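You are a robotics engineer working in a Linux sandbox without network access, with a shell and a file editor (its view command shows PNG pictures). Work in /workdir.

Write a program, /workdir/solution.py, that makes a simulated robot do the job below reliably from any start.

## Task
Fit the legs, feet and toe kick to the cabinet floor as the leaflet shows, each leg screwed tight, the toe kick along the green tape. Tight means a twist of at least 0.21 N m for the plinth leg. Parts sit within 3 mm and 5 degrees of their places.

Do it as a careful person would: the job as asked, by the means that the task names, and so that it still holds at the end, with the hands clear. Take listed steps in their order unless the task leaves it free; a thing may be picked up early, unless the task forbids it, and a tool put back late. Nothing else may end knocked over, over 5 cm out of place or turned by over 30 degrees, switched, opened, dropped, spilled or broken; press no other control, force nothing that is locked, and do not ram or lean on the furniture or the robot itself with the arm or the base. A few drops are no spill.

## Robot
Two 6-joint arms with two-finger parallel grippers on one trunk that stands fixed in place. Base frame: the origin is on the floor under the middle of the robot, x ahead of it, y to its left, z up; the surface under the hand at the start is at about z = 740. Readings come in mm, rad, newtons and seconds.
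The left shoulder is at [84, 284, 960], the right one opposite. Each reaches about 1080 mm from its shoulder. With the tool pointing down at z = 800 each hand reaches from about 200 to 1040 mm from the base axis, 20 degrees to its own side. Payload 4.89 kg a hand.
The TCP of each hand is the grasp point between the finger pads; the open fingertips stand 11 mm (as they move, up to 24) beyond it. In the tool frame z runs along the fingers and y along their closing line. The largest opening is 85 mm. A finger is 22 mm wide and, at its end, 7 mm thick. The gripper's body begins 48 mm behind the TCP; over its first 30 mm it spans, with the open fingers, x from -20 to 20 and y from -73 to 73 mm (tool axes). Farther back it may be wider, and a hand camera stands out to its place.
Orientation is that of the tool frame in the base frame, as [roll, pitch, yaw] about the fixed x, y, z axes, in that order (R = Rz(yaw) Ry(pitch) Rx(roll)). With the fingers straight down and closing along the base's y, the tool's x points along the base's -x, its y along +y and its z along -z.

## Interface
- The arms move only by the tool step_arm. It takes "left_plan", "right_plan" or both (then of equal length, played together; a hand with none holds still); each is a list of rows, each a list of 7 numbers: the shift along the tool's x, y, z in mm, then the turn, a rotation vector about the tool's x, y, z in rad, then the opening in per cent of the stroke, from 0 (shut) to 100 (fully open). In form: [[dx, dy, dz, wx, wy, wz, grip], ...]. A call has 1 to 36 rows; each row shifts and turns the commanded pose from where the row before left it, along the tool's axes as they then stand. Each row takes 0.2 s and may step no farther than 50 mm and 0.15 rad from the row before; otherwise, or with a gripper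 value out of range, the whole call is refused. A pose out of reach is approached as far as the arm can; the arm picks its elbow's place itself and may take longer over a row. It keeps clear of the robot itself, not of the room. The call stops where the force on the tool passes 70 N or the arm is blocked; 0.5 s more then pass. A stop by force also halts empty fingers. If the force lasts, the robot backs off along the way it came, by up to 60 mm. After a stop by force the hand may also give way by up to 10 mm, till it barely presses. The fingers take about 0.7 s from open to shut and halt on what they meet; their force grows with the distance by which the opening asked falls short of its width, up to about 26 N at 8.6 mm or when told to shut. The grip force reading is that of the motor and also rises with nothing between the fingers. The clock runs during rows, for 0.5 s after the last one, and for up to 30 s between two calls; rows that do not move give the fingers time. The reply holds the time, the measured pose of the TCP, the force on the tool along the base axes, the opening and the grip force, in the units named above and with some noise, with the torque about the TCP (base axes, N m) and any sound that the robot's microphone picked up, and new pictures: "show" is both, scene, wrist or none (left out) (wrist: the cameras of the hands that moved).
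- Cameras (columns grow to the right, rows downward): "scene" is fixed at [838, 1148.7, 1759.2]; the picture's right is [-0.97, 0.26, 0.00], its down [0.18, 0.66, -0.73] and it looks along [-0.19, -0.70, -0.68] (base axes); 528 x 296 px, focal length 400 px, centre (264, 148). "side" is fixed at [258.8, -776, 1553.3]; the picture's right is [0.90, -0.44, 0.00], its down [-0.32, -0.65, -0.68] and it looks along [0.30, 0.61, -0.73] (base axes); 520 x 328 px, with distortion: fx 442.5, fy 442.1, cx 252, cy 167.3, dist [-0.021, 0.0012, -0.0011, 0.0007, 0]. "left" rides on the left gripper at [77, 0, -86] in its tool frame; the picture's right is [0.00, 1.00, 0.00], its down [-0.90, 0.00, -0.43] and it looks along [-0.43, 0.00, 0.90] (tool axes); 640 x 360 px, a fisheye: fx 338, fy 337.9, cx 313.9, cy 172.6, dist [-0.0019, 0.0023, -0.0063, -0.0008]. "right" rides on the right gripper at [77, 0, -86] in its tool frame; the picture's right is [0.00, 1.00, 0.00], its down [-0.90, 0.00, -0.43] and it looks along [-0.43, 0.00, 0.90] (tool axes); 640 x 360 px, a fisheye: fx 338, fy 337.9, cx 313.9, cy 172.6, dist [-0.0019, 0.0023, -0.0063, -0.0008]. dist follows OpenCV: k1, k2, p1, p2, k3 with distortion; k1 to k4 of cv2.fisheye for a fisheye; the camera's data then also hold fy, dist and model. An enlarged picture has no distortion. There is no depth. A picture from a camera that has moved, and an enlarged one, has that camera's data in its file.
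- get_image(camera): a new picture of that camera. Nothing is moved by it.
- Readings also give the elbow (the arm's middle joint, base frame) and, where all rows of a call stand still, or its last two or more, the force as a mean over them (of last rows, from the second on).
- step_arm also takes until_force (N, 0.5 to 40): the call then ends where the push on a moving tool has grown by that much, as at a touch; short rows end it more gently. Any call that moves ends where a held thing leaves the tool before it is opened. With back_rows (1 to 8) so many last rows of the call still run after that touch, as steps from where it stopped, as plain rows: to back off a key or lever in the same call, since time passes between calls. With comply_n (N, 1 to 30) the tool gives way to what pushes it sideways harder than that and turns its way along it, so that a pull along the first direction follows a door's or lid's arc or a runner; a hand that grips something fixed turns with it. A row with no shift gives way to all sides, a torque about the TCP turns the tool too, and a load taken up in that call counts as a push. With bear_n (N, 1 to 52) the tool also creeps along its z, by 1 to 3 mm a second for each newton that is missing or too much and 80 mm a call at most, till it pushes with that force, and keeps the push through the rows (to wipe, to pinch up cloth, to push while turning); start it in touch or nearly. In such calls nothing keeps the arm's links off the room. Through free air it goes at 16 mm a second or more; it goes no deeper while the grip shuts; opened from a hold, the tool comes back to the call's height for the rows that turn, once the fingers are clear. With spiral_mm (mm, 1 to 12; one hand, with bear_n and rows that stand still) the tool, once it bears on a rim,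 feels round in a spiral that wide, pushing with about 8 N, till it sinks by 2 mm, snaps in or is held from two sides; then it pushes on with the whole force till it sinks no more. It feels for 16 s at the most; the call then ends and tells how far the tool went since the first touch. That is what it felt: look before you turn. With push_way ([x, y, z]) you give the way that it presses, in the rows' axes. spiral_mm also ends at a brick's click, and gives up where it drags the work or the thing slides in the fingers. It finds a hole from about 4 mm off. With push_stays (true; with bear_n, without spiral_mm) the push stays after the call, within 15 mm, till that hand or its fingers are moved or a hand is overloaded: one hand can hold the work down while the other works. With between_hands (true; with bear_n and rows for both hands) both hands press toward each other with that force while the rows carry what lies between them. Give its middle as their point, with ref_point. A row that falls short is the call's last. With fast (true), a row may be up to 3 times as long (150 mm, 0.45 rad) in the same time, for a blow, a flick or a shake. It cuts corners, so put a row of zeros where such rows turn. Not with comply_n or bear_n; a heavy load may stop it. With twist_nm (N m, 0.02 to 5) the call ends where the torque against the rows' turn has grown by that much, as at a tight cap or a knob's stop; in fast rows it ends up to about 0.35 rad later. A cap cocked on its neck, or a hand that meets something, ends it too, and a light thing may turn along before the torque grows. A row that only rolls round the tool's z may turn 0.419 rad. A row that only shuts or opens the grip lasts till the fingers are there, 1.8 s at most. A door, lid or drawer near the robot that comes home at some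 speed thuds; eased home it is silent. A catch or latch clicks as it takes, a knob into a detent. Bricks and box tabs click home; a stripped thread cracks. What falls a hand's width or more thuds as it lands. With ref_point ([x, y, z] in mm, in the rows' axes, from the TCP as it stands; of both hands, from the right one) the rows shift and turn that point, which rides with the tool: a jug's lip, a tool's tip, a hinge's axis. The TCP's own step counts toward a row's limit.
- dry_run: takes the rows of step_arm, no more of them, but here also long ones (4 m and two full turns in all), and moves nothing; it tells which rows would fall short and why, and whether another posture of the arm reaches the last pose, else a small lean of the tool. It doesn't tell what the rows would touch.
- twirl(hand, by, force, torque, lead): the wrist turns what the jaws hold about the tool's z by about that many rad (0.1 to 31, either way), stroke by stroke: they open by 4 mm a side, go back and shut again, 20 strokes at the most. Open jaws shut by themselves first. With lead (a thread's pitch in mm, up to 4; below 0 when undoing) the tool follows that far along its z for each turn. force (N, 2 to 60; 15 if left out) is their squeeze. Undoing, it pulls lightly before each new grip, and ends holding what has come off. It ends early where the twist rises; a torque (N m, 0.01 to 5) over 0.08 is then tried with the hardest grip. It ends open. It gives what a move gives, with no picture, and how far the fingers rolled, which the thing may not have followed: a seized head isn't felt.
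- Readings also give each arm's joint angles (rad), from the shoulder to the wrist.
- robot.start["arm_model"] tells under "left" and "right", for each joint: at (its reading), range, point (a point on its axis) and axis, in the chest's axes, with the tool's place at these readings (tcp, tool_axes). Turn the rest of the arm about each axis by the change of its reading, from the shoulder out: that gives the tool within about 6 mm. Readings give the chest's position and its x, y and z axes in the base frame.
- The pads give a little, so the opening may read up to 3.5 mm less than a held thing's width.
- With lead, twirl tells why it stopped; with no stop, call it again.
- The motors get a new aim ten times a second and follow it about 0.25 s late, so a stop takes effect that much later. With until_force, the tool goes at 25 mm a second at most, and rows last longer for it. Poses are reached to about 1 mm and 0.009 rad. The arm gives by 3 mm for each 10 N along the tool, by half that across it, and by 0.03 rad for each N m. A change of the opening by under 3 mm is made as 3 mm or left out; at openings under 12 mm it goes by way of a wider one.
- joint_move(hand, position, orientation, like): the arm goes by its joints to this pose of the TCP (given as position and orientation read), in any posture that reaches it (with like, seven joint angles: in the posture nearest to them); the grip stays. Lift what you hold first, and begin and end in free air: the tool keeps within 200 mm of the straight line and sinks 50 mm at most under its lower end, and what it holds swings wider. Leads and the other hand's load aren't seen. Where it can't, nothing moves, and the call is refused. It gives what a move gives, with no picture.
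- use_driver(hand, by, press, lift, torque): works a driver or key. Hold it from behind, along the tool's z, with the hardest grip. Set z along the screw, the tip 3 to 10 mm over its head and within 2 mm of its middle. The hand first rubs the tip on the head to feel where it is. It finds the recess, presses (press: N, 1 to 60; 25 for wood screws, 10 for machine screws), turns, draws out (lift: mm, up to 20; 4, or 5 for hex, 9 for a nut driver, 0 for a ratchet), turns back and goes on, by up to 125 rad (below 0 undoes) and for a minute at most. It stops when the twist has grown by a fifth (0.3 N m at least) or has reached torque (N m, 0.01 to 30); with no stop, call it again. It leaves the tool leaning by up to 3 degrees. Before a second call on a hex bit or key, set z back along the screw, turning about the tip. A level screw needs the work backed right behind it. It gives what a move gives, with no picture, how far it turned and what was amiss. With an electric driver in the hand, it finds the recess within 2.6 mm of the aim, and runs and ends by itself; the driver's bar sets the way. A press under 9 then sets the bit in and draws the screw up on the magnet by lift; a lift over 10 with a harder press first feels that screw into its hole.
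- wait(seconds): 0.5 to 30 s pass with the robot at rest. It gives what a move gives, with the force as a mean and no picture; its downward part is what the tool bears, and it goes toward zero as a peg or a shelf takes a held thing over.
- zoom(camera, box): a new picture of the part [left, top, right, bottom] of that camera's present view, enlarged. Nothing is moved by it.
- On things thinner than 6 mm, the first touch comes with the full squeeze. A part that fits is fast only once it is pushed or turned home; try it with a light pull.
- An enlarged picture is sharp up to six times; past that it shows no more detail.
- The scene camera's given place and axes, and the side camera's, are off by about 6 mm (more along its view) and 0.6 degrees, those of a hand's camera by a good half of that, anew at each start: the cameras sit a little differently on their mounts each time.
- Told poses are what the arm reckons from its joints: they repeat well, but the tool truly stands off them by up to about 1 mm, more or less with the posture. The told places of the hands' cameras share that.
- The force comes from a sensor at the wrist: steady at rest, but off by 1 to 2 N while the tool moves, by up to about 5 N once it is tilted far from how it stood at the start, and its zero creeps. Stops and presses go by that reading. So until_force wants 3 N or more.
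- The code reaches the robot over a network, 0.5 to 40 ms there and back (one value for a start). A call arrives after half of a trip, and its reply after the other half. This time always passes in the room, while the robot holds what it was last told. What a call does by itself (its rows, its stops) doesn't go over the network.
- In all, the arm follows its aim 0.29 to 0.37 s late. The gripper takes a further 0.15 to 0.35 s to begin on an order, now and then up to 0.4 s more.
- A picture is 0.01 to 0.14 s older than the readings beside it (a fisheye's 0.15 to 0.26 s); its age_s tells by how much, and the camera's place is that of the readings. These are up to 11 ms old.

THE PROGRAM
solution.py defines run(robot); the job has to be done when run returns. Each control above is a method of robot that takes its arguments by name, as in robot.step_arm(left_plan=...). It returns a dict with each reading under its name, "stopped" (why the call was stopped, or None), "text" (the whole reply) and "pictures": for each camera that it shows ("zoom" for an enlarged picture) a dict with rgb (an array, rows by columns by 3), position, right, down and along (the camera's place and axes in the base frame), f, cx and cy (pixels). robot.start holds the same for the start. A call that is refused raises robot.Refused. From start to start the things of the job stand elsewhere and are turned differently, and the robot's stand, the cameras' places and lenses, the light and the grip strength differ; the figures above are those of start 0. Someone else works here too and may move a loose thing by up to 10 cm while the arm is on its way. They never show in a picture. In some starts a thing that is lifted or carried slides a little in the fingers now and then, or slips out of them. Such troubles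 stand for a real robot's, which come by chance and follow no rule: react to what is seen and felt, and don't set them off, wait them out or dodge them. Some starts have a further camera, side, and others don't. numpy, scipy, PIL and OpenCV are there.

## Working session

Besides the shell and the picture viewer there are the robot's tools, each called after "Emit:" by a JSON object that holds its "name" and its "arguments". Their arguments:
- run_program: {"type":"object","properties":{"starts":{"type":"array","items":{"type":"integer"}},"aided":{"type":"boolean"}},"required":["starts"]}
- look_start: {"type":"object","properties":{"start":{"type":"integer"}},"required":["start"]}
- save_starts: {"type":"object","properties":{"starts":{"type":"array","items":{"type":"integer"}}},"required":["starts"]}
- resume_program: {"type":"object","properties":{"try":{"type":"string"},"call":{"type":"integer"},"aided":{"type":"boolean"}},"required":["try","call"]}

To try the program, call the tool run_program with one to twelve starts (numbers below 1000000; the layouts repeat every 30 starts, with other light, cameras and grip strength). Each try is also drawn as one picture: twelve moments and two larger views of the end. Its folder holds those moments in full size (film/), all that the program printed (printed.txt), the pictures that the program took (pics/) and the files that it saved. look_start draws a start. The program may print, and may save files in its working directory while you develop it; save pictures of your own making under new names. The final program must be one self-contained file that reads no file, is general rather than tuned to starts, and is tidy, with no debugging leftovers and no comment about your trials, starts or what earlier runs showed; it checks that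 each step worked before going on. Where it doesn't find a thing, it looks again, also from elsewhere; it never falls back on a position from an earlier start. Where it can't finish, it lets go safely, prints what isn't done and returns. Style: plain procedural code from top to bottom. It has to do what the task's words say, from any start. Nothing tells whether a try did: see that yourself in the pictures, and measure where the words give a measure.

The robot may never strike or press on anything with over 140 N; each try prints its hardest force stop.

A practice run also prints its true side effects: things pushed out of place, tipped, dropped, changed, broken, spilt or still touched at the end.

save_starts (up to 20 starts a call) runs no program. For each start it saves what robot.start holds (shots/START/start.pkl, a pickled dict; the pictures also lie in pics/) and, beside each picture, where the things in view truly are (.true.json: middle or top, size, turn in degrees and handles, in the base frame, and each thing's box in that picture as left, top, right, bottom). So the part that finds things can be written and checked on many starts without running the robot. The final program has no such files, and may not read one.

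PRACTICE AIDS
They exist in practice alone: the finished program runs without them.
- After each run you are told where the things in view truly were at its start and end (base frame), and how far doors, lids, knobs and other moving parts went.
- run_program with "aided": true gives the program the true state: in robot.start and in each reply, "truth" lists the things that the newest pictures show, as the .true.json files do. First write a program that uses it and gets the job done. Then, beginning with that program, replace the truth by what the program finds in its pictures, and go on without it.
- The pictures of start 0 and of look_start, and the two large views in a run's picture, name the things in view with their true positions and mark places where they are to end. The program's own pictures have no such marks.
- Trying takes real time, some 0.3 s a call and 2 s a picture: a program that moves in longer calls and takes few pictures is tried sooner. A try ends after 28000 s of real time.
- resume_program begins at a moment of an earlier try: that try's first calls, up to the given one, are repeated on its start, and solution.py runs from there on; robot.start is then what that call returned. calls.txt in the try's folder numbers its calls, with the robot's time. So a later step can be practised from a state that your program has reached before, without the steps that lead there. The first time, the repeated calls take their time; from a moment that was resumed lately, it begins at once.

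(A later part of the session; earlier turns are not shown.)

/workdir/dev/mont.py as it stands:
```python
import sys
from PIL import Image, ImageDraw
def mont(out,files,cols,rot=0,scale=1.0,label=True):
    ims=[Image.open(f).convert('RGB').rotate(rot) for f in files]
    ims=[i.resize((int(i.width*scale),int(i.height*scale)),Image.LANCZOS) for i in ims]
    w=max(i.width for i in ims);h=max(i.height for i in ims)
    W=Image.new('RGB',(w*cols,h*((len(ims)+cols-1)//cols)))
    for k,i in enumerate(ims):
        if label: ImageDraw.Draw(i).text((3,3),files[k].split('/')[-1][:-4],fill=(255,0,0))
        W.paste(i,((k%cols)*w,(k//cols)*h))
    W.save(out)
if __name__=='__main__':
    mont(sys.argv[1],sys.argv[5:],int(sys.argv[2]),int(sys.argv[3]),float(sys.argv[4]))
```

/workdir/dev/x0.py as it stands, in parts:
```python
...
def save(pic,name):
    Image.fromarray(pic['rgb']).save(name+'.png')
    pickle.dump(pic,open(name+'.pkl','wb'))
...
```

```bash
cd /workdir/runs/005_start0; grep -v "^left_\|^right_\|^chest" printed.txt | head -40; python3 ../../dev/mont.py ../../tmp/m.png 3 180 0.8 g_*.png cal_left3.png
```

```text
t: 8.7
g_front_open (640, 640, 3) ['stopped', 'text', '3.01 times; it has an f, cx and cy of its own', 'truth', 'pictures']
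t: 12.1
g_front_50 (640, 640, 3) ['stopped', 'text', '3.01 times; it has an f, cx and cy of its own', 'truth', 'pictures']
t: 15.4
g_front_32 (640, 640, 3) ['stopped', 'text', '3.01 times; it has an f, cx and cy of its own', 'truth', 'pictures']
t: 20.4
g_side (640, 640, 3) ['stopped', 'text', '3.01 times; it has an f, cx and cy of its own', 'truth', 'pictures']
g_wide (640, 640, 3) ['stopped', 'text', '0.50 times; it has an f, cx and cy of its own', 'truth', 'pictures']
cal_left0 (640, 640, 3) ['stopped', 'text', '1.44 times; it has an f, cx and cy of its own', 'truth', 'pictures']
[583.7, 80.4, 1017.6] [-3.138, -0.002, 0.787] [0.36, 0.318, 0.0, 1.522, 1.836, 1.574, -1.995]
[583.7, 80.5, 1017.7] [-3.138, -0.002, 0.787] [0.36, 0.316, 0.0, 1.522, 1.836, 1.574, -1.993]
cal_left1 (640, 640, 3) ['stopped', 'text', '1.44 times; it has an f, cx and cy of its own', 'truth', 'pictures']
cal_left2 (640, 640, 3) ['stopped', 'text', '1.44 times; it has an f, cx and cy of its own', 'truth', 'pictures']
[582.6, 80.0, 1017.8] [3.14, 0.0, 2.351] [0.361, 0.312, 0.0, 1.527, 1.843, 1.573, -0.429]
[582.5, 80.0, 1017.8] [3.142, 0.002, 2.353] [0.36, 0.312, 0.0, 1.529, 1.843, 1.571, -0.429]
cal_left3 (640, 640, 3) ['stopped', 'text', '1.44 times; it has an f, cx and cy of its own', 'truth', 'pictures']
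cal_left4 (640, 640, 3) ['stopped', 'text', '1.44 times; it has an f, cx and cy of its own', 'truth', 'pictures']
[582.7, 79.9, 1017.9] [3.14, 0.004, -2.356] [0.361, 0.314, 0.0, 1.525, 1.84, 1.574, 1.147]
[582.7, 79.9, 1017.9] [3.14, 0.003, -2.358] [0.361, 0.314, 0.0, 1.525, 1.84, 1.574, 1.147]
cal_left5 (640, 640, 3) ['stopped', 'text', '1.44 times; it has an f, cx and cy of its own', 'truth', 'pictures']
cal_left6 (640, 640, 3) ['stopped', 'text', '1.44 times; it has an f, cx and cy of its own', 'truth', 'pictures']
[582.7, 79.8, 1017.8] [3.14, -0.002, -0.784] [0.36, 0.314, 0.0, 1.527, 1.841, 1.569, 2.717]
[582.7, 79.8, 1017.7] [3.14, -0.002, -0.782] [0.36, 0.314, 0.0, 1.527, 1.841, 1.569, 2.719]
cal_left7 (640, 640, 3) ['stopped', 'text', '1.44 times; it has an f, cx and cy of its own', 'truth', 'pictures']
cal_left8 (640, 640, 3) ['stopped', 'text', '3.84 times; it has an f, cx and cy of its own', 'truth', 'pictures']
cal_left9 (640, 640, 3) ['stopped', 'text', '3.84 times; it has an f, cx and cy of its own', 'truth', 'pictures']
cal_left10 (640, 640, 3) ['stopped', 'text', '3.84 times; it has an f, cx and cy of its own', 'truth', 'pictures']
cal_left11 (640, 640, 3) ['stopped', 'text', '3.84 times; it has an f, cx and cy of its own', 'truth', 'pictures']
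cal_left12 (640, 640, 3) ['stopped', 'text', '1.44 times; it has an f, cx and cy of its own', 'truth', 'pictures']
cal_left13 (640, 640, 3) ['stopped', 'text', '1.44 times; it has an f, cx and cy of its own', 'truth', 'pictures']
cal_left14 (640, 640, 3) ['stopped', 'text', '1.44 times; it has an f, cx and cy of its own', 'truth', 'pictures']
cal_left15 (640, 640, 3) ['stopped', 'text', '1.44 times; it has an f, cx and cy of its own', 'truth', 'pictures']
cal_right0 (640, 640, 3) ['stopped', 'text', '1.44 times; it has an f, cx and cy of its own', 'truth', 'pictures']
[581.9, 80.3, 1016.8] [-3.14, 0.002, 0.791] [0.578, 0.555, 0.0, 1.176, 1.728, 1.569, 2.929]
[582.2, 79.9, 1016.9] [-3.138, 0.0, 0.792] [0.576, 0.553, 0.0, 1.178, 1.731, 1.567, 2.925]
cal_right1 (640, 640, 3) ['stopped', 'text', '1.44 times; it has an f, cx and cy of its own', 'truth', 'pictures']
cal_right2 (640, 640, 3) ['stopped', 'text', '1.44 times; it has an f, cx and cy of its own', 'truth', 'pictures']
[582.8, 79.6, 1017.9] [-3.14, 0.0, 2.351] [0.576, 0.555, 0.0, 1.173, 1.726, 1.571, 1.367]
[582.8, 79.6, 1017.9] [-3.14, 0.0, 2.351] [0.576, 0.555, 0.0, 1.173, 1.726, 1.571, 1.367]
```

View /workdir/tmp/m.png

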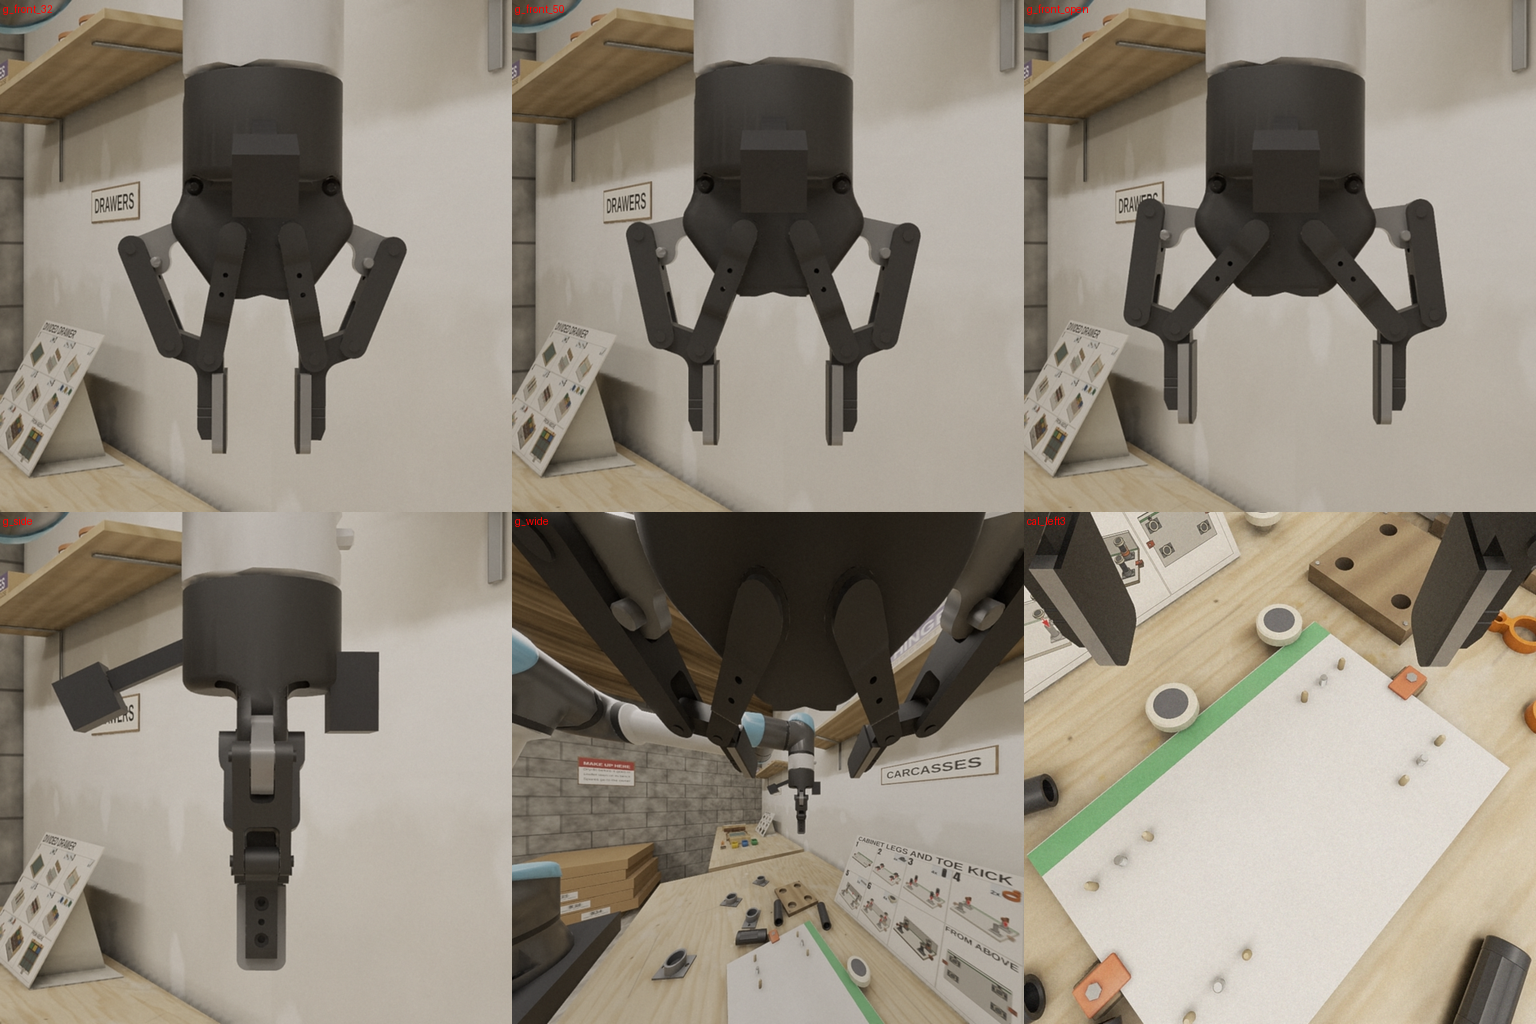

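```bash
cd /workdir; cat > dev/a_head.py <<'E'
"""Fits sockets, legs, hangers, toe kick and feet to the cabinet floor, in the leaflet's order.

Lengths are in mm, angles in rad, and a pose is a 4 x 4 matrix in the base frame.
"""
import math

import cv2
import numpy as np
from scipy.spatial.transform import Rotation

DEG = math.pi / 180
TABLE = 740.0
HANDS = ('left', 'right')

now = {}      # the newest readings
arms = {}     # for each hand: link lengths, the opening asked for, the camera's correction
things = []   # all that has been found on the table


# ---------------------------------------------------------------- poses

def shift(x=0.0, y=0.0, z=0.0):
    pose = np.eye(4)
    pose[:3, 3] = x, y, z
    return pose


def turn(x=0.0, y=0.0, z=0.0):
    pose = np.eye(4)
    pose[:3, :3] = cv2.Rodrigues(np.array([x, y, z], float))[0]
    return pose


def inverse(pose):
    back = np.eye(4)
    back[:3, :3] = pose[:3, :3].T
    back[:3, 3] = -pose[:3, :3].T @ pose[:3, 3]
    return back


def carry(pose, points):
    return np.asarray(points, float) @ pose[:3, :3].T + pose[:3, 3]


def turn_between(one, other):
    return Rotation.from_matrix(one[:3, :3].T @ other[:3, :3]).as_rotvec()


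def norm(vectors):
    return np.sqrt(np.sum(np.square(vectors), axis=-1))


def wrap(angle, period=2 * math.pi):
    return (angle + period / 2) % period - period / 2


DOWN = turn(y=math.pi)

E
cat > dev/b_kin.py <<'E'

# ---------------------------------------------------------------- the arms

def note(reply):
    now.update(reply)
    return reply


def tool_pose(hand):
    pose = shift(*now[hand + '_position'])
    pose[:3, :3] = Rotation.from_euler('xyz', now[hand + '_orientation']).as_matrix()
    return pose


def learn_arm(hand):
    model = now['arm_model'][hand]
    point, axis = np.array(model['point']), np.array(model['axis'])
    side, along = axis[1], np.array(model['tool_axes'][2])
    wrist = point[6] + along * ((point[5] - point[6]) @ along)
    arms[hand] = dict(
        base=point[0] + now['chest position'], upper=norm(np.cross(point[3] - point[1], side)),
        fore=norm(np.cross(point[4] - point[3], side)), knuckle=norm(np.cross(wrist - point[4], side)),
        tool=(model['tcp'] - wrist) @ along, offset=(wrist - point[0]) @ side,
        fore_offset=(point[4] - point[0]) @ side, limits=np.array(model['range'])[[0, 1, 3, 4, 5, 6]],
        opening=85.0, mount=np.eye(4))


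def solve_arm(hand, pose, spare=0.1):
    """Joint angles and the places of wrist, wrist joint, forearm's end and elbow; None if out of reach."""
    arm = arms[hand]
    along = pose[:3, 2]
    wrist = pose[:3, 3] - arm['tool'] * along
    dx, dy = wrist[:2] - arm['base'][:2]
    if math.hypot(dx, dy) < 120 + 900 * spare:
        return None
    swing = math.atan2(dy, dx) - math.asin(arm['offset'] / math.hypot(dx, dy))
    out = np.array([math.cos(swing), math.sin(swing), 0])
    side = np.array([-out[1], out[0], 0])
    up = np.array([0, 0, 1.0])
    pitch = math.atan2(-along @ out, -along[2])
    lean = math.asin(min(max(along @ side, -1), 1))
    link = out * math.cos(pitch) - up * math.sin(pitch)
    roll = math.atan2(pose[:3, 1] @ -link, pose[:3, 0] @ -link)
    joint = wrist - arm['knuckle'] * link
    far, high = (joint - arm['base']) @ out, joint[2] - arm['base'][2]
    upper, fore = arm['upper'], arm['fore']
    cosine = (far ** 2 + high ** 2 - upper ** 2 - fore ** 2) / (2 * upper * fore)
    bend = math.acos(min(max(cosine, -1), 1))
    shoulder = math.atan2(far, high) - math.atan2(fore * math.sin(bend), upper + fore * math.cos(bend))
    angles = np.array([swing, shoulder, bend, shoulder + bend - pitch, math.pi / 2 + lean, roll])
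    room = np.minimum(angles - arm['limits'][:, 0], arm['limits'][:, 1] - angles).min()
    if spare > 0 and (room < spare or bend < 3.5 * spare or abs(lean) > 1.3 - spare):
        return None
    elbow = arm['base'] + upper * (out * math.sin(shoulder) + up * math.cos(shoulder)) + side * arm['fore_offset']
    return angles, np.array([wrist, joint, joint + side * (arm['fore_offset'] - arm['offset']), elbow])


def way(hand, start, end, step=45.0, turn_step=0.13):
    """Poses along a straight line; the tool turns the way round that the wrist's joints allow."""
    first, last = solve_arm(hand, start, 0)[0], solve_arm(hand, end, 0)[0]

    def between(part):
        swing, shoulder, bend, nod, lean, roll = first + (last - first) * part
        pose = turn(z=swing) @ turn(y=shoulder + bend - nod) @ turn(x=lean - math.pi / 2) @ turn(z=roll) @ DOWN
        pose[:3, 3] = start[:3, 3] + (end[:3, 3] - start[:3, 3]) * part
        return pose

    turning = 8 * max(norm(turn_between(between(k / 8), between((k + 1) / 8))) for k in range(8))
    count = max(1, math.ceil(norm(end[:3, 3] - start[:3, 3]) / step), math.ceil(turning / turn_step))
    return [between((k + 1) / count) for k in range(count)]


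def follow(robot, hand, poses, **options):
    """Runs through the poses; the reply tells if the arm was stopped."""
    for first in range(0, len(poses), 36):
        rows, before = [], tool_pose(hand)
        for pose in poses[first:first + 36]:
            step = [*(inverse(before) @ pose)[:3, 3], *turn_between(before, pose), arms[hand]['opening'] / 0.85]
            rows.append([round(float(value), 5) for value in step])
            before = pose
        reply = note(robot.step_arm(**{hand + '_plan': rows}, **options))
        if reply['stopped']:
            break
    return reply

E
cat dev/a_head.py dev/b_kin.py > tmp/k.py; cat >> tmp/k.py <<'E'
import pickle,glob
note(pickle.load(open('shots/0/start.pkl','rb')))
for h in HANDS: learn_arm(h); print({k:v for k,v in arms[h].items() if k not in('limits','mount')})
np.set_printoptions(precision=4,suppress=True,linewidth=150)
for h in HANDS:
  ms=[]
  for k in (1,3,5,7,8,9,10,11,12,13,14,15):
    p=pickle.load(open(f'runs/005_start0/cal_{h}{k}.pkl','rb')); note(p['S'])
    if k in(1,13,15): print(solve_arm(h,tool_pose(h))[0],now[h+'_joint angles'])
    C=np.eye(4); C[:3]=np.array([p['right'],p['down'],p['along'],p['position']]).T
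    M=inverse(tool_pose(h))@C; ms.append(np.r_[M[:3,3],M[:3,2],M[:3,0]])
  print(np.mean(ms,0),np.std(ms,0))
for s in range(6):
    d=pickle.load(open(f'shots/{s}/start.pkl','rb')); note(d)
    for h in HANDS:
        p=d['pictures'][h]; C=np.eye(4); C[:3]=np.array([p['right'],p['down'],p['along'],p['position']]).T
        M=inverse(tool_pose(h))@C; print(s,M[:3,3],M[:3,2],p['cx'],p['cy'],p['dist'])
E
python3 tmp/k.py
```

```text
{'base': array([ 59.8, 420.1, 959.8]), 'upper': np.float64(425.0341141833281), 'fore': np.float64(391.9735693351729), 'knuckle': np.float64(100.08630748498597), 'tool': np.float64(242.0392869774966), 'offset': np.float64(-133.9619917372576), 'fore_offset': np.float64(-7.039059999999993), 'opening': 85.0}
{'base': array([  59.8, -419.9,  959.8]), 'upper': np.float64(425.0054686365287), 'fore': np.float64(391.9415269661835), 'knuckle': np.float64(99.99564399952838), 'tool': np.float64(242.04705502114103), 'offset': np.float64(134.03674247074093), 'fore_offset': np.float64(6.987839999999964), 'opening': 85.0}
[-0.3602  0.3169  1.5215  1.836   1.5741 -1.9944] [0.36, 0.316, 0.0, 1.522, 1.836, 1.574, -1.993]
[-0.7289  0.8945  0.7025  1.2979  1.8986  2.3506] [0.728, 0.895, 0.0, 0.702, 1.299, 1.897, 2.351]
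[-0.2961  0.6087  0.9642  1.1534  1.4481  0.2712] [0.297, 0.609, 0.0, 0.965, 1.154, 1.449, 0.272]
[ 76.3905   0.2256 -86.1253  -0.43     0.       0.9028  -0.0003   1.      -0.0002] [0.639  0.6001 0.2103 0.0005 0.0006 0.0003 0.0006 0.     0.0006]
[ 0.5756  0.5538  1.1765  1.7296  1.5743 -2.9252] [0.576, 0.553, 0.0, 1.178, 1.731, 1.567, 2.925]
[0.1134 0.2372 1.8446 2.1386 2.0054 1.4484] [0.113, 0.237, 0.0, 1.845, 2.138, 1.136, -1.449]
[ 0.4889  0.9306  0.4058  0.9425  1.7675 -0.4471] [0.489, 0.93, 0.0, 0.407, 0.942, 1.374, 0.447]
[ 76.6105  -0.7209 -85.8441  -0.4301   0.0002   0.9028  -0.0004   1.      -0.0004] [0.7837 0.8637 0.2346 0.0005 0.0006 0.0002 0.0004 0.     0.0007]
0 [ 75.9002   0.4042 -86.2998] [-0.4294 -0.0001  0.9031] 313.9 172.6 [-0.0019  0.0023 -0.0063 -0.0008]
0 [ 76.2995  -0.9802 -85.8996] [-0.43    0.0012  0.9028] 313.9 172.6 [-0.0019  0.0023 -0.0063 -0.0008]
1 [ 75.9276  -0.4962 -86.1517] [-0.431  -0.0002  0.9024] 313.9 172.6 [-0.0019  0.0023 -0.0063 -0.0008]
1 [ 77.3993  -1.0953 -85.4007] [-0.4301 -0.0013  0.9028] 313.9 172.6 [-0.0019  0.0023 -0.0063 -0.0008]
2 [ 76.3278   0.82   -86.3524] [-0.4299 -0.001   0.903 ] 313.9 172.6 [-0.0019  0.0023 -0.0063 -0.0008]
2 [ 75.7997  -0.5799 -85.8998] [-0.4306  0.0004  0.9025] 313.9 172.6 [-0.0019  0.0023 -0.0063 -0.0008]
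3 [ 77.8      0.0973 -86.3   ] [-0.4303 -0.0009  0.9027] 313.9 172.6 [-0.0019  0.0023 -0.0063 -0.0008]
3 [ 76.7006   1.5037 -85.6994] [-0.4303  0.      0.9027] 313.9 172.6 [-0.0019  0.0023 -0.0063 -0.0008]
4 [ 76.6995   0.7944 -86.2005] [-0.4294 -0.0008  0.9032] 313.9 172.6 [-0.0019  0.0023 -0.0063 -0.0008]
4 [ 76.1997  -0.8819 -85.7995] [-0.4295  0.0003  0.9031] 313.9 172.6 [-0.0019  0.0023 -0.0063 -0.0008]
5 [ 77.7285   0.0315 -85.8558] [-0.429   0.0006  0.9034] 313.9 172.6 [-0.0019  0.0023 -0.0063 -0.0008]
5 [ 76.802    1.2287 -85.9993] [-0.4299 -0.0004  0.9028] 313.9 172.6 [-0.0019  0.0023 -0.0063 -0.0008]
```

```bash
cd /workdir; cat >> tmp/k.py <<'E'
print()
for h in HANDS:
  for k in (1,3,5,7,8,9,10,11,12,13,14,15):
    p=pickle.load(open(f'runs/005_start0/cal_{h}{k}.pkl','rb')); note(p['S'])
    print(h,k,p['position']-carry(tool_pose(h),[76.8,0,-86]))
E
python3 tmp/k.py | tail -24
cat dev/a_head.py dev/b_kin.py > solution.py; cat >> solution.py <<'E'
import pickle
CAMERA = shift(76.8,0,-86)@turn(y=-25.47*DEG)@turn(z=90*DEG)
def view_pose(hand, target, dist):
    best=None
    a0=solve_arm(hand,tool_pose(hand),0)[0]
    for yaw in range(-180,180,30):
        for lean in (0,12,25):
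            R=turn(z=yaw*DEG)@turn(y=(25.47-lean)*DEG)@DOWN
            C=R@CAMERA
            R[:3,3]=np.array(target)-C[:3,2]*dist-C[:3,3]
            s=solve_arm(hand,R)
            if s is None: continue
            cost=lean*0.2+abs(s[0][5]-a0[5])
            if best is None or cost<best[0]: best=(cost,R,yaw,lean)
    return best[1]
def run(robot):
    note(robot.start)
    for h in HANDS: learn_arm(h)
    def go(h,P):
        r=follow(robot,h,way(h,tool_pose(h),P))
        e=norm(tool_pose(h)[:3,3]-P[:3,3])
        if r['stopped'] or e>3: print('STOP',r['stopped'],e)
    park={'left':shift(330,680,1100)@DOWN,'right':shift(330,-680,1100)@DOWN}
    go('right',park['right'])
    pics=[];truth=list(now['truth'])
    for h,pts in (('left',[(480,100),(480,330),(480,560),(860,560),(860,330),(860,100)]),('right',[(480,-590),(480,-360),(480,-130),(860,-130),(860,-360),(860,-590)])):
        for x,y in pts:
            go(h,view_pose(h,[x,y,740],440))
            z=robot.zoom(camera=h,box=[150,10,478,335])
            p=z['pictures']['zoom'];p['tool']=tool_pose(h);p['hand']=h;pics.append(p);truth+=z['truth']
        go(h,park[h])
    pickle.dump((pics,truth),open('survey.pkl','wb'))
E
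```

```text
left 1 [0.984  0.3473 0.3471]
left 3 [0.8283 0.1744 0.1538]
left 5 [0.8896 0.2865 0.1309]
left 7 [1.0356 0.2025 0.2467]
left 8 [0.8278 0.2711 0.1466]
left 9 [0.8722 0.6015 0.2543]
left 10 [0.9278 0.6383 0.0467]
left 11 [ 0.8575  0.7737 -0.1692]
left 12 [ 0.8253  0.4062 -0.0085]
left 13 [0.9562 0.2161 0.2058]
left 14 [ 0.8187  0.3799 -0.0069]
left 15 [1.0957 0.29   0.0116]
right 1 [ 0.434  -1.3461 -0.1994]
right 3 [ 0.6256 -1.2835 -0.0999]
right 5 [ 0.748  -1.4374 -0.1   ]
right 7 [ 0.8055 -1.3855 -0.3999]
right 8 [ 0.2271 -1.3682 -0.5533]
right 9 [ 0.2995 -1.2678 -0.2597]
right 10 [ 0.5282 -1.3869  0.1471]
right 11 [ 0.4282 -1.2869  0.0471]
right 12 [ 0.3423 -1.255  -0.1323]
right 13 [ 0.5724 -0.9742 -0.2074]
right 14 [ 0.628  -0.9465 -0.1352]
right 15 [ 0.4758 -1.3563 -0.1544]
```

Emit:
{"name": "run_program", "arguments": {"starts": [1,2,5,9,14,21], "aided": true}}

```text
start 1: the program ran to its end; ended at 35 s after 27 calls; force stops 0; side effects: none; picture: runs/006_start1/film.png
truly, at the start (base frame, mm): leg socket middle [457.0, 55.0, 753.0], turned 163.0 degrees; glide foot middle [682.0, -620.0, 757.0], turned 37.0 degrees; leg socket middle [575.0, 445.0, 753.0], turned 168.0 degrees; glide foot middle [909.0, -353.0, 757.0], turned -141.0 degrees; leg socket middle [468.0, 239.0, 753.0], turned -19.0 degrees; glide foot middle [526.0, -355.0, 757.0], turned -44.0 degrees; leg socket middle [909.0, 252.0, 753.0], turned 160.0 degrees; glide foot middle [760.0, -291.0, 758.0], turned -11.0 degrees; toe kick hanger middle [624.0, -347.0, 748.0], turned -145.0 degrees; toe kick hanger middle [819.0, -164.0, 748.0], turned 20.0 degrees; toe kick board middle [690.0, -511.0, 794.0], turned 180.0 degrees; plinth leg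 middle [785.0, 63.0, 756.0], turned -3.0 degrees; plinth leg middle [597.0, 278.0, 756.0], turned 22.0 degrees; plinth leg middle [791.0, 439.0, 756.0], turned -106.0 degrees; plinth leg middle [615.0, 187.0, 756.0], turned 13.0 degrees
truly, at the end (base frame, mm): leg socket middle [457.0, 55.0, 753.0], turned 163.0 degrees; glide foot middle [682.0, -620.0, 757.0], turned 37.0 degrees; leg socket middle [575.0, 445.0, 753.0], turned 168.0 degrees; glide foot middle [909.0, -353.0, 757.0], turned -141.0 degrees; leg socket middle [468.0, 239.0, 753.0], turned -19.0 degrees; glide foot middle [526.0, -355.0, 757.0], turned -44.0 degrees; leg socket middle [909.0, 252.0, 753.0], turned 160.0 degrees; glide foot middle [760.0, -291.0, 758.0], turned -11.0 degrees; toe kick hanger middle [624.0, -347.0, 748.0], turned -145.0 degrees; toe kick hanger middle [819.0, -164.0, 748.0], turned 20.0 degrees; toe kick board middle [690.0, -511.0, 794.0], turned 180.0 degrees; plinth leg middle [785.0, 63.0, 756.0], turned -3.0 degrees; plinth leg middle [597.0, 278.0, 756.0], turned 22.0 degrees; plinth leg middle [791.0, 439.0, 756.0], turned -106.0 degrees; plinth leg middle [615.0, 187.0, 756.0], turned 13.0 degrees
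STOP None 3.3790677795150437
STOP None 3.184336665618154

start 2: the program ran to its end; ended at 37 s after 27 calls; force stops 0; side effects: none; picture: runs/006_start2/film.png
truly, at the start (base frame, mm): leg socket middle [899.0, 115.0, 753.0], turned 74.0 degrees; glide foot middle [577.0, -135.0, 757.0], turned 83.0 degrees; leg socket middle [556.0, 451.0, 753.0], turned -37.0 degrees; glide foot middle [981.0, -351.0, 757.0], turned -128.0 degrees; leg socket middle [754.0, 481.0, 753.0], turned 11.0 degrees; glide foot middle [616.0, -224.0, 757.0], turned 144.0 degrees; leg socket middle [545.0, 233.0, 753.0], turned 160.0 degrees; glide foot middle [904.0, -121.0, 757.0], turned 68.0 degrees; toe kick hanger middle [534.0, -379.0, 748.0], turned -157.0 degrees; toe kick hanger middle [736.0, -551.0, 748.0], turned -13.0 degrees; toe kick board middle [790.0, -461.0, 794.0], turned 180.0 degrees; plinth leg middle [921.0, 441.0, 756.0], turned 148.0 degrees; plinth leg middle [789.0, 349.0, 756.0], turned 167.0 degrees; plinth leg middle [986.0, 295.0, 756.0], turned 58.0 degrees; plinth leg middle [906.0, -21.0, 756.0], turned -81.0 degrees
truly, at the end (base frame, mm): leg socket middle [899.0, 115.0, 753.0], turned 74.0 degrees; glide foot middle [577.0, -135.0, 757.0], turned 83.0 degrees; leg socket middle [556.0, 451.0, 753.0], turned -37.0 degrees; glide foot middle [981.0, -351.0, 757.0], turned -128.0 degrees; leg socket middle [754.0, 481.0, 753.0], turned 11.0 degrees; glide foot middle [616.0, -224.0, 757.0], turned 144.0 degrees; leg socket middle [545.0, 233.0, 753.0], turned 160.0 degrees; glide foot middle [904.0, -121.0, 757.0], turned 68.0 degrees; toe kick hanger middle [534.0, -379.0, 748.0], turned -157.0 degrees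; toe kick hanger middle [736.0, -551.0, 748.0], turned -13.0 degrees; toe kick board middle [790.0, -461.0, 794.0], turned 180.0 degrees; plinth leg middle [921.0, 441.0, 756.0], turned 148.0 degrees; plinth leg middle [789.0, 349.0, 756.0], turned 167.0 degrees; plinth leg middle [986.0, 295.0, 756.0], turned 58.0 degrees; plinth leg middle [906.0, -21.0, 756.0], turned -81.0 degrees
STOP None 4.236744032863013

start 5: the program ran to its end; ended at 38 s after 27 calls; force stops 0; side effects: none; picture: runs/006_start5/film.png
truly, at the start (base frame, mm): leg socket middle [494.0, 296.0, 753.0], turned 97.0 degrees; glide foot middle [826.0, -78.0, 757.0], turned 112.0 degrees; leg socket middle [696.0, 445.0, 753.0], turned 155.0 degrees; glide foot middle [834.0, -265.0, 757.0], turned 93.0 degrees; leg socket middle [861.0, 402.0, 753.0], turned 180.0 degrees; glide foot middle [1024.0, -347.0, 757.0], turned 130.0 degrees; leg socket middle [730.0, 166.0, 753.0], turned 75.0 degrees; glide foot middle [629.0, -406.0, 757.0], turned 131.0 degrees; toe kick hanger middle [545.0, -295.0, 748.0], turned 57.0 degrees; toe kick hanger middle [1013.0, -444.0, 748.0], turned 68.0 degrees; toe kick board middle [657.0, -567.0, 790.0], turned -19.0 degrees; plinth leg middle [632.0, 169.0, 756.0], turned 97.0 degrees; plinth leg middle [666.0, 273.0, 756.0], turned 120.0 degrees; plinth leg middle [465.0, 151.0, 756.0], turned -127.0 degrees; plinth leg middle [947.0, 182.0, 756.0], turned -166.0 degrees
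truly, at the end (base frame, mm): leg socket middle [494.0, 296.0, 753.0], turned 97.0 degrees; glide foot middle [826.0, -78.0, 757.0], turned 112.0 degrees; leg socket middle [696.0, 445.0, 753.0], turned 155.0 degrees; glide foot middle [834.0, -265.0, 757.0], turned 93.0 degrees; leg socket middle [861.0, 402.0, 753.0], turned 180.0 degrees; glide foot middle [1024.0, -347.0, 757.0], turned 130.0 degrees; leg socket middle [730.0, 166.0, 753.0], turned 75.0 degrees; glide foot middle [629.0, -406.0, 757.0], turned 131.0 degrees; toe kick hanger middle [545.0, -295.0, 748.0], turned 57.0 degrees; toe kick hanger middle [1013.0, -444.0, 748.0], turned 68.0 degrees; toe kick board middle [657.0, -567.0, 790.0], turned -19.0 degrees; plinth leg middle [632.0, 169.0, 756.0], turned 97.0 degrees; plinth leg middle [666.0, 273.0, 756.0], turned 120.0 degrees; plinth leg middle [465.0, 151.0, 756.0], turned -127.0 degrees; plinth leg middle [947.0, 182.0, 756.0], turned -166.0 degrees
STOP None 3.2310988842806174

start 9: the program ran to its end; ended at 38 s after 27 calls; force stops 0; side effects: none; picture: runs/006_start9/film.png
truly, at the start (base frame, mm): leg socket middle [645.0, 304.0, 753.0], turned -111.0 degrees; glide foot middle [362.0, -253.0, 757.0], turned 162.0 degrees; leg socket middle [382.0, 200.0, 753.0], turned 80.0 degrees; glide foot middle [738.0, -328.0, 757.0], turned -177.0 degrees; leg socket middle [494.0, 155.0, 753.0], turned -4.0 degrees; glide foot middle [838.0, -395.0, 757.0], turned -151.0 degrees; leg socket middle [787.0, 0.0, 753.0], turned -120.0 degrees; glide foot middle [741.0, -540.0, 757.0], turned 146.0 degrees; toe kick hanger middle [444.0, -395.0, 748.0], turned 67.0 degrees; toe kick hanger middle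 [533.0, -458.0, 748.0], turned 80.0 degrees; toe kick board middle [573.0, -652.0, 790.0], turned 178.0 degrees; plinth leg middle [387.0, -18.0, 756.0], turned 172.0 degrees; plinth leg middle [729.0, 88.0, 756.0], turned -172.0 degrees; plinth leg middle [778.0, -95.0, 756.0], turned 30.0 degrees; plinth leg middle [654.0, 72.0, 783.0], turned 28.0 degrees; cabinet leg leaflet middle [952.0, -85.0, 873.0], turned -94.0 degrees
truly, at the end (base frame, mm): leg socket middle [645.0, 304.0, 753.0], turned -111.0 degrees; glide foot middle [362.0, -253.0, 757.0], turned 162.0 degrees; leg socket middle [382.0, 200.0, 753.0], turned 80.0 degrees; glide foot middle [738.0, -328.0, 757.0], turned -177.0 degrees; leg socket middle [494.0, 155.0, 753.0], turned -4.0 degrees; glide foot middle [838.0, -395.0, 757.0], turned -151.0 degrees; leg socket middle [787.0, 0.0, 753.0], turned -120.0 degrees; glide foot middle [741.0, -540.0, 757.0], turned 146.0 degrees; toe kick hanger middle [444.0, -395.0, 748.0], turned 67.0 degrees; toe kick hanger middle [533.0, -458.0, 748.0], turned 80.0 degrees; toe kick board middle [573.0, -652.0, 790.0], turned 178.0 degrees; plinth leg middle [387.0, -18.0, 756.0], turned 172.0 degrees; plinth leg middle [729.0, 88.0, 756.0], turned -172.0 degrees; plinth leg middle [778.0, -95.0, 756.0], turned 30.0 degrees; plinth leg middle [654.0, 72.0, 783.0], turned 28.0 degrees

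start 14: the program ran to its end; ended at 39 s after 27 calls; force stops 0; side effects: none; picture: runs/006_start14/film.png
truly, at the start (base frame, mm): leg socket middle [393.0, 204.0, 753.0], turned -49.0 degrees; glide foot middle [753.0, -56.0, 757.0], turned 146.0 degrees; leg socket middle [531.0, 399.0, 753.0], turned -89.0 degrees; glide foot middle [662.0, -475.0, 761.0], turned 29.0 degrees; leg socket middle [413.0, 351.0, 753.0], turned -146.0 degrees; glide foot middle [800.0, -447.0, 757.0], turned 41.0 degrees; leg socket middle [683.0, 474.0, 753.0], turned -131.0 degrees; glide foot middle [740.0, -208.0, 757.0], turned -157.0 degrees; toe kick hanger middle [352.0, -337.0, 748.0], turned -95.0 degrees; toe kick hanger middle [328.0, -164.0, 748.0], turned 79.0 degrees; toe kick board middle [686.0, -587.0, 790.0], turned -15.0 degrees; plinth leg middle [621.0, 337.0, 756.0], turned -124.0 degrees; plinth leg middle [753.0, 115.0, 756.0], turned 58.0 degrees; plinth leg middle [692.0, 188.0, 756.0], turned -4.0 degrees; plinth leg middle [830.0, 406.0, 756.0], turned 171.0 degrees; cabinet leg leaflet middle [964.0, -33.0, 873.0], turned -90.0 degrees
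truly, at the end (base frame, mm): leg socket middle [393.0, 204.0, 753.0], turned -49.0 degrees; glide foot middle [753.0, -56.0, 757.0], turned 146.0 degrees; leg socket middle [531.0, 399.0, 753.0], turned -89.0 degrees; glide foot middle [662.0, -475.0, 761.0], turned 29.0 degrees; leg socket middle [413.0, 351.0, 753.0], turned -146.0 degrees; glide foot middle [800.0, -447.0, 757.0], turned 41.0 degrees; leg socket middle [683.0, 474.0, 753.0], turned -131.0 degrees; glide foot middle [740.0, -208.0, 757.0], turned -157.0 degrees; toe kick hanger middle [352.0, -337.0, 748.0], turned -95.0 degrees; toe kick hanger middle [328.0, -164.0, 748.0], turned 79.0 degrees; toe kick board middle [686.0, -587.0, 790.0], turned -15.0 degrees; plinth leg middle [621.0, 337.0, 756.0], turned -124.0 degrees; plinth leg middle [753.0, 115.0, 756.0], turned 58.0 degrees; plinth leg middle [692.0, 188.0, 756.0], turned -4.0 degrees; plinth leg middle [830.0, 406.0, 756.0], turned 171.0 degrees

start 21: the program ran to its end; ended at 38 s after 27 calls; force stops 0; side effects: none; picture: runs/006_start21/film.png
truly, at the start (base frame, mm): leg socket middle [450.0, 393.0, 753.0], turned 140.0 degrees; glide foot middle [548.0, -72.0, 757.0], turned -45.0 degrees; leg socket middle [1022.0, 293.0, 753.0], turned -110.0 degrees; glide foot middle [896.0, -259.0, 758.0], turned 163.0 degrees; leg socket middle [686.0, 308.0, 753.0], turned 176.0 degrees; glide foot middle [920.0, -436.0, 757.0], turned 92.0 degrees; leg socket middle [884.0, 164.0, 753.0], turned -156.0 degrees; glide foot middle [546.0, -285.0, 757.0], turned 118.0 degrees; toe kick hanger middle [875.0, -107.0, 748.0], turned -139.0 degrees; toe kick hanger middle [642.0, -303.0, 748.0],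 turned 144.0 degrees; toe kick board middle [670.0, -515.0, 790.0], turned -171.0 degrees; plinth leg middle [887.0, 50.0, 756.0], turned -89.0 degrees; plinth leg middle [771.0, 194.0, 756.0], turned -178.0 degrees; plinth leg middle [616.0, 184.0, 756.0], turned -12.0 degrees; plinth leg middle [665.0, 434.0, 756.0], turned 109.0 degrees
truly, at the end (base frame, mm): leg socket middle [450.0, 393.0, 753.0], turned 140.0 degrees; glide foot middle [548.0, -72.0, 757.0], turned -45.0 degrees; leg socket middle [1022.0, 293.0, 753.0], turned -110.0 degrees; glide foot middle [896.0, -259.0, 758.0], turned 163.0 degrees; leg socket middle [686.0, 308.0, 753.0], turned 176.0 degrees; glide foot middle [920.0, -436.0, 757.0], turned 92.0 degrees; leg socket middle [884.0, 164.0, 753.0], turned -156.0 degrees; glide foot middle [546.0, -285.0, 757.0], turned 118.0 degrees; toe kick hanger middle [875.0, -107.0, 748.0], turned -139.0 degrees; toe kick hanger middle [642.0, -303.0, 748.0], turned 144.0 degrees; toe kick board middle [670.0, -515.0, 790.0], turned -171.0 degrees; plinth leg middle [887.0, 50.0, 756.0], turned -89.0 degrees; plinth leg middle [771.0, 194.0, 756.0], turned -178.0 degrees; plinth leg middle [616.0, 184.0, 756.0], turned -12.0 degrees; plinth leg middle [665.0, 434.0, 756.0], turned 109.0 degrees
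STOP None 4.240283009422749
```

```bash
cd /workdir; cat > dev/sv.py <<'E'
import pickle,sys,numpy as np,cv2
def mosaic(pics,z=745):
    xs=np.arange(1200,200,-2.);ys=np.arange(800,-850,-2.)
    P=np.stack([*np.meshgrid(xs,ys,indexing='ij'),np.full((len(xs),len(ys)),z)],-1)
    out=np.zeros(P.shape,np.uint8);best=np.full(P.shape[:2],1e9)
    for p in pics:
        d=P-p['position'];zz=d@p['along'];u=(p['cx']+p['f']*(d@p['right'])/zz).astype('f4');v=(p['cy']+p['f']*(d@p['down'])/zz).astype('f4')
        im=cv2.remap(cv2.GaussianBlur(p['rgb'],(0,0),.7),u,v,1)
        c=np.hypot(u-320,v-260);c[(u<0)|(u>639)|(v<0)|(v>639)]=1e9
        m=c<best;out[m]=im[m];best[m]=c[m]
    return out
if __name__=='__main__':
    ims=[mosaic(pickle.load(open(f,'rb'))[0]) for f in sys.argv[1:]]
    cv2.imwrite('tmp/m.png',np.vstack([np.hstack(ims[i:i+2]) for i in range(0,len(ims),2)])[:,:,::-1])
E
python3 dev/sv.py runs/006_start*/survey.pkl; ls -d runs/006*
```

```text
runs/006_start1
runs/006_start14
runs/006_start2
runs/006_start21
runs/006_start5
runs/006_start9
```

View /workdir/tmp/m.png

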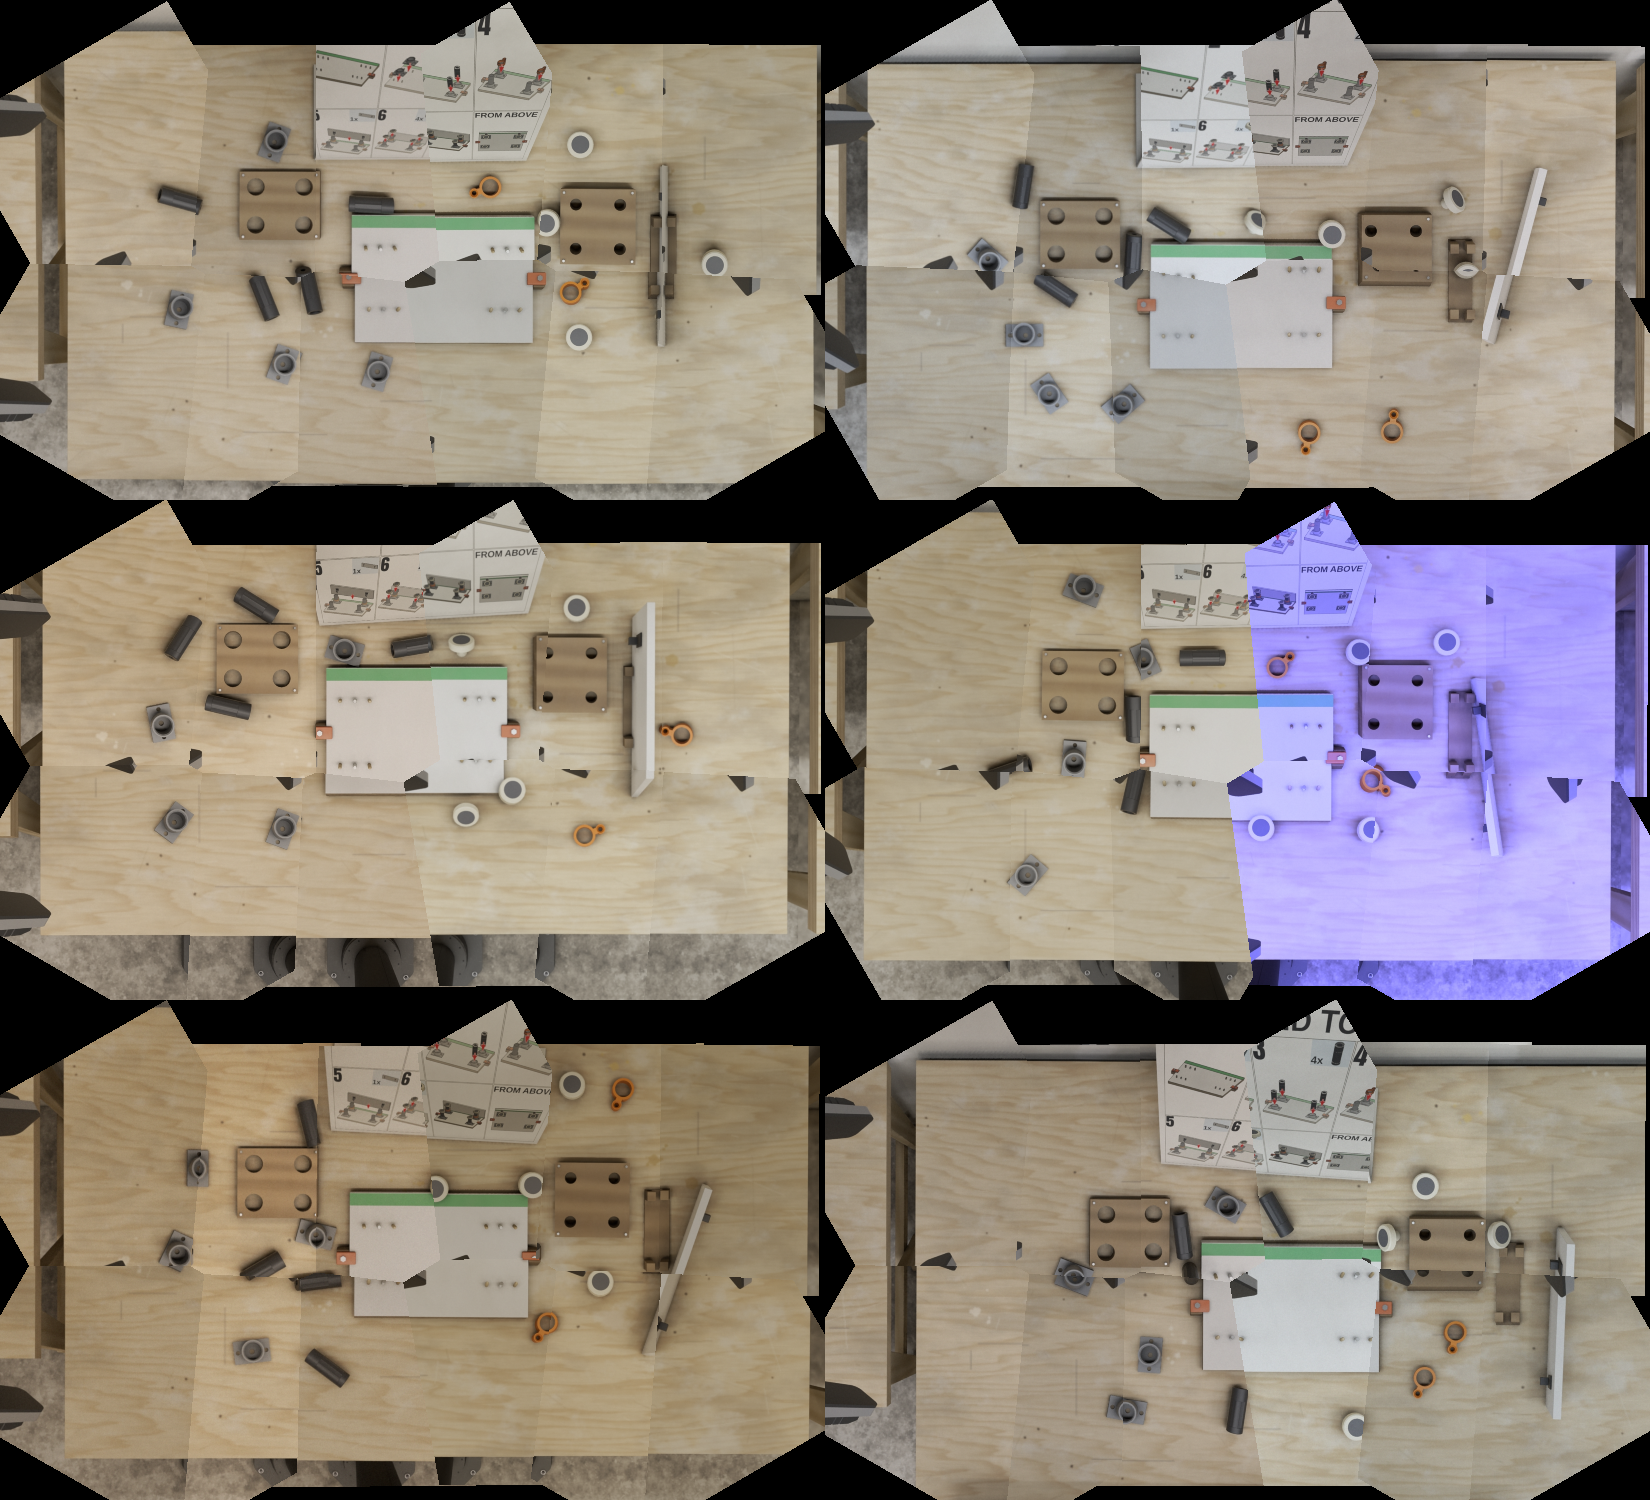

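Emit:
{"name": "save_starts", "arguments": {"starts": [30,31,32,33,34,35,36,37,38,39,40,41,42,43,44,45,46,47,48,51]}}

```text
shots/30: start.pkl, pics/000_scene.true.json, pics/000_right.true.json, pics/000_left.true.json, pics/000_side.true.json
shots/31: start.pkl, pics/000_scene.true.json, pics/000_right.true.json, pics/000_left.true.json, pics/000_side.true.json
shots/32: start.pkl, pics/000_scene.true.json, pics/000_right.true.json, pics/000_left.true.json, pics/000_side.true.json
shots/33: start.pkl, pics/000_scene.true.json, pics/000_right.true.json, pics/000_left.true.json, pics/000_side.true.json
shots/34: start.pkl, pics/000_scene.true.json, pics/000_right.true.json, pics/000_left.true.json, pics/000_side.true.json
shots/35: start.pkl, pics/000_scene.true.json, pics/000_right.true.json, pics/000_left.true.json, pics/000_side.true.json
shots/36: start.pkl, pics/000_scene.true.json, pics/000_right.true.json, pics/000_left.true.json, pics/000_side.true.json
shots/37: start.pkl, pics/000_scene.true.json, pics/000_right.true.json, pics/000_left.true.json, pics/000_side.true.json
shots/38: start.pkl, pics/000_scene.true.json, pics/000_right.true.json, pics/000_left.true.json, pics/000_side.true.json
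shots/39: start.pkl, pics/000_scene.true.json, pics/000_right.true.json, pics/000_left.true.json, pics/000_side.true.json
shots/40: start.pkl, pics/000_scene.true.json, pics/000_right.true.json, pics/000_left.true.json, pics/000_side.true.json
shots/41: start.pkl, pics/000_scene.true.json, pics/000_right.true.json, pics/000_left.true.json, pics/000_side.true.json
shots/42: start.pkl, pics/000_scene.true.json, pics/000_right.true.json, pics/000_left.true.json, pics/000_side.true.json
shots/43: start.pkl, pics/000_scene.true.json, pics/000_right.true.json, pics/000_left.true.json, pics/000_side.true.json
shots/44: start.pkl, pics/000_scene.true.json, pics/000_right.true.json, pics/000_left.true.json, pics/000_side.true.json
shots/45: start.pkl, pics/000_scene.true.json, pics/000_right.true.json, pics/000_left.true.json, pics/000_side.true.json
shots/46: start.pkl, pics/000_scene.true.json, pics/000_right.true.json, pics/000_left.true.json, pics/000_side.true.json
shots/47: start.pkl, pics/000_scene.true.json, pics/000_right.true.json, pics/000_left.true.json, pics/000_side.true.json
shots/48: start.pkl, pics/000_scene.true.json, pics/000_right.true.json, pics/000_left.true.json, pics/000_side.true.json
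shots/51: start.pkl, pics/000_scene.true.json, pics/000_right.true.json, pics/000_left.true.json, pics/000_side.true.json
```

```bash
cd /workdir; python3 -c "
from PIL import Image
import numpy as np,glob,os
ss=sorted(int(s) for s in os.listdir('shots'))
W=Image.new('RGB',(160*10,90*10))
k=0
for s in ss:
  for h in ('left','right'):
    im=Image.open(f'shots/{s}/pics/000_{h}.png').convert('RGB')
    W.paste(im.resize((160,90),Image.LANCZOS),((k%10)*160,(k//10)*90));k+=1
W.save('tmp/m.png')
import pickle
pics=pickle.load(open('runs/006_start21/survey.pkl','rb'))[0]
for p in pics: print(np.percentile(p['rgb'].reshape(-1,3),[1,10,50,99],axis=0).tolist())
"
```

```text
[[24.0, 21.0, 16.0], [59.0, 55.0, 48.0], [182.0, 171.0, 147.0], [192.0, 190.0, 184.0]]
[[28.0, 25.0, 19.0], [64.0, 59.0, 52.0], [186.0, 173.0, 147.0], [195.0, 185.0, 167.0]]
[[41.0, 38.0, 32.0], [76.0, 69.0, 58.0], [179.0, 167.0, 141.0], [191.0, 181.0, 161.0]]
[[42.0, 36.0, 26.0], [64.0, 57.0, 47.0], [165.0, 152.0, 125.0], [179.0, 169.0, 146.0]]
[[40.0, 36.0, 28.0], [65.0, 59.0, 50.0], [168.0, 154.0, 125.0], [199.0, 197.0, 192.0]]
[[41.0, 37.0, 27.0], [64.0, 59.0, 51.0], [176.0, 165.0, 137.0], [207.0, 205.0, 200.0]]
[[34.0, 32.0, 72.0], [66.0, 60.0, 121.0], [186.0, 175.0, 254.0], [200.0, 195.0, 255.0]]
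[[35.0, 32.0, 71.0], [66.0, 59.0, 115.0], [190.0, 178.0, 255.0], [205.0, 204.0, 255.0]]
[[30.0, 26.0, 55.0], [65.0, 60.0, 117.0], [189.0, 179.0, 255.0], [203.0, 202.0, 255.0]]
[[35.0, 30.0, 66.0], [59.0, 55.0, 109.0], [163.0, 154.0, 253.0], [192.0, 192.0, 255.0]]
[[37.0, 31.0, 62.0], [63.0, 57.0, 111.0], [168.0, 155.0, 254.0], [200.0, 200.0, 255.0]]
[[41.0, 37.0, 77.0], [61.0, 55.0, 105.0], [164.0, 152.0, 254.0], [189.0, 188.0, 255.0]]
```

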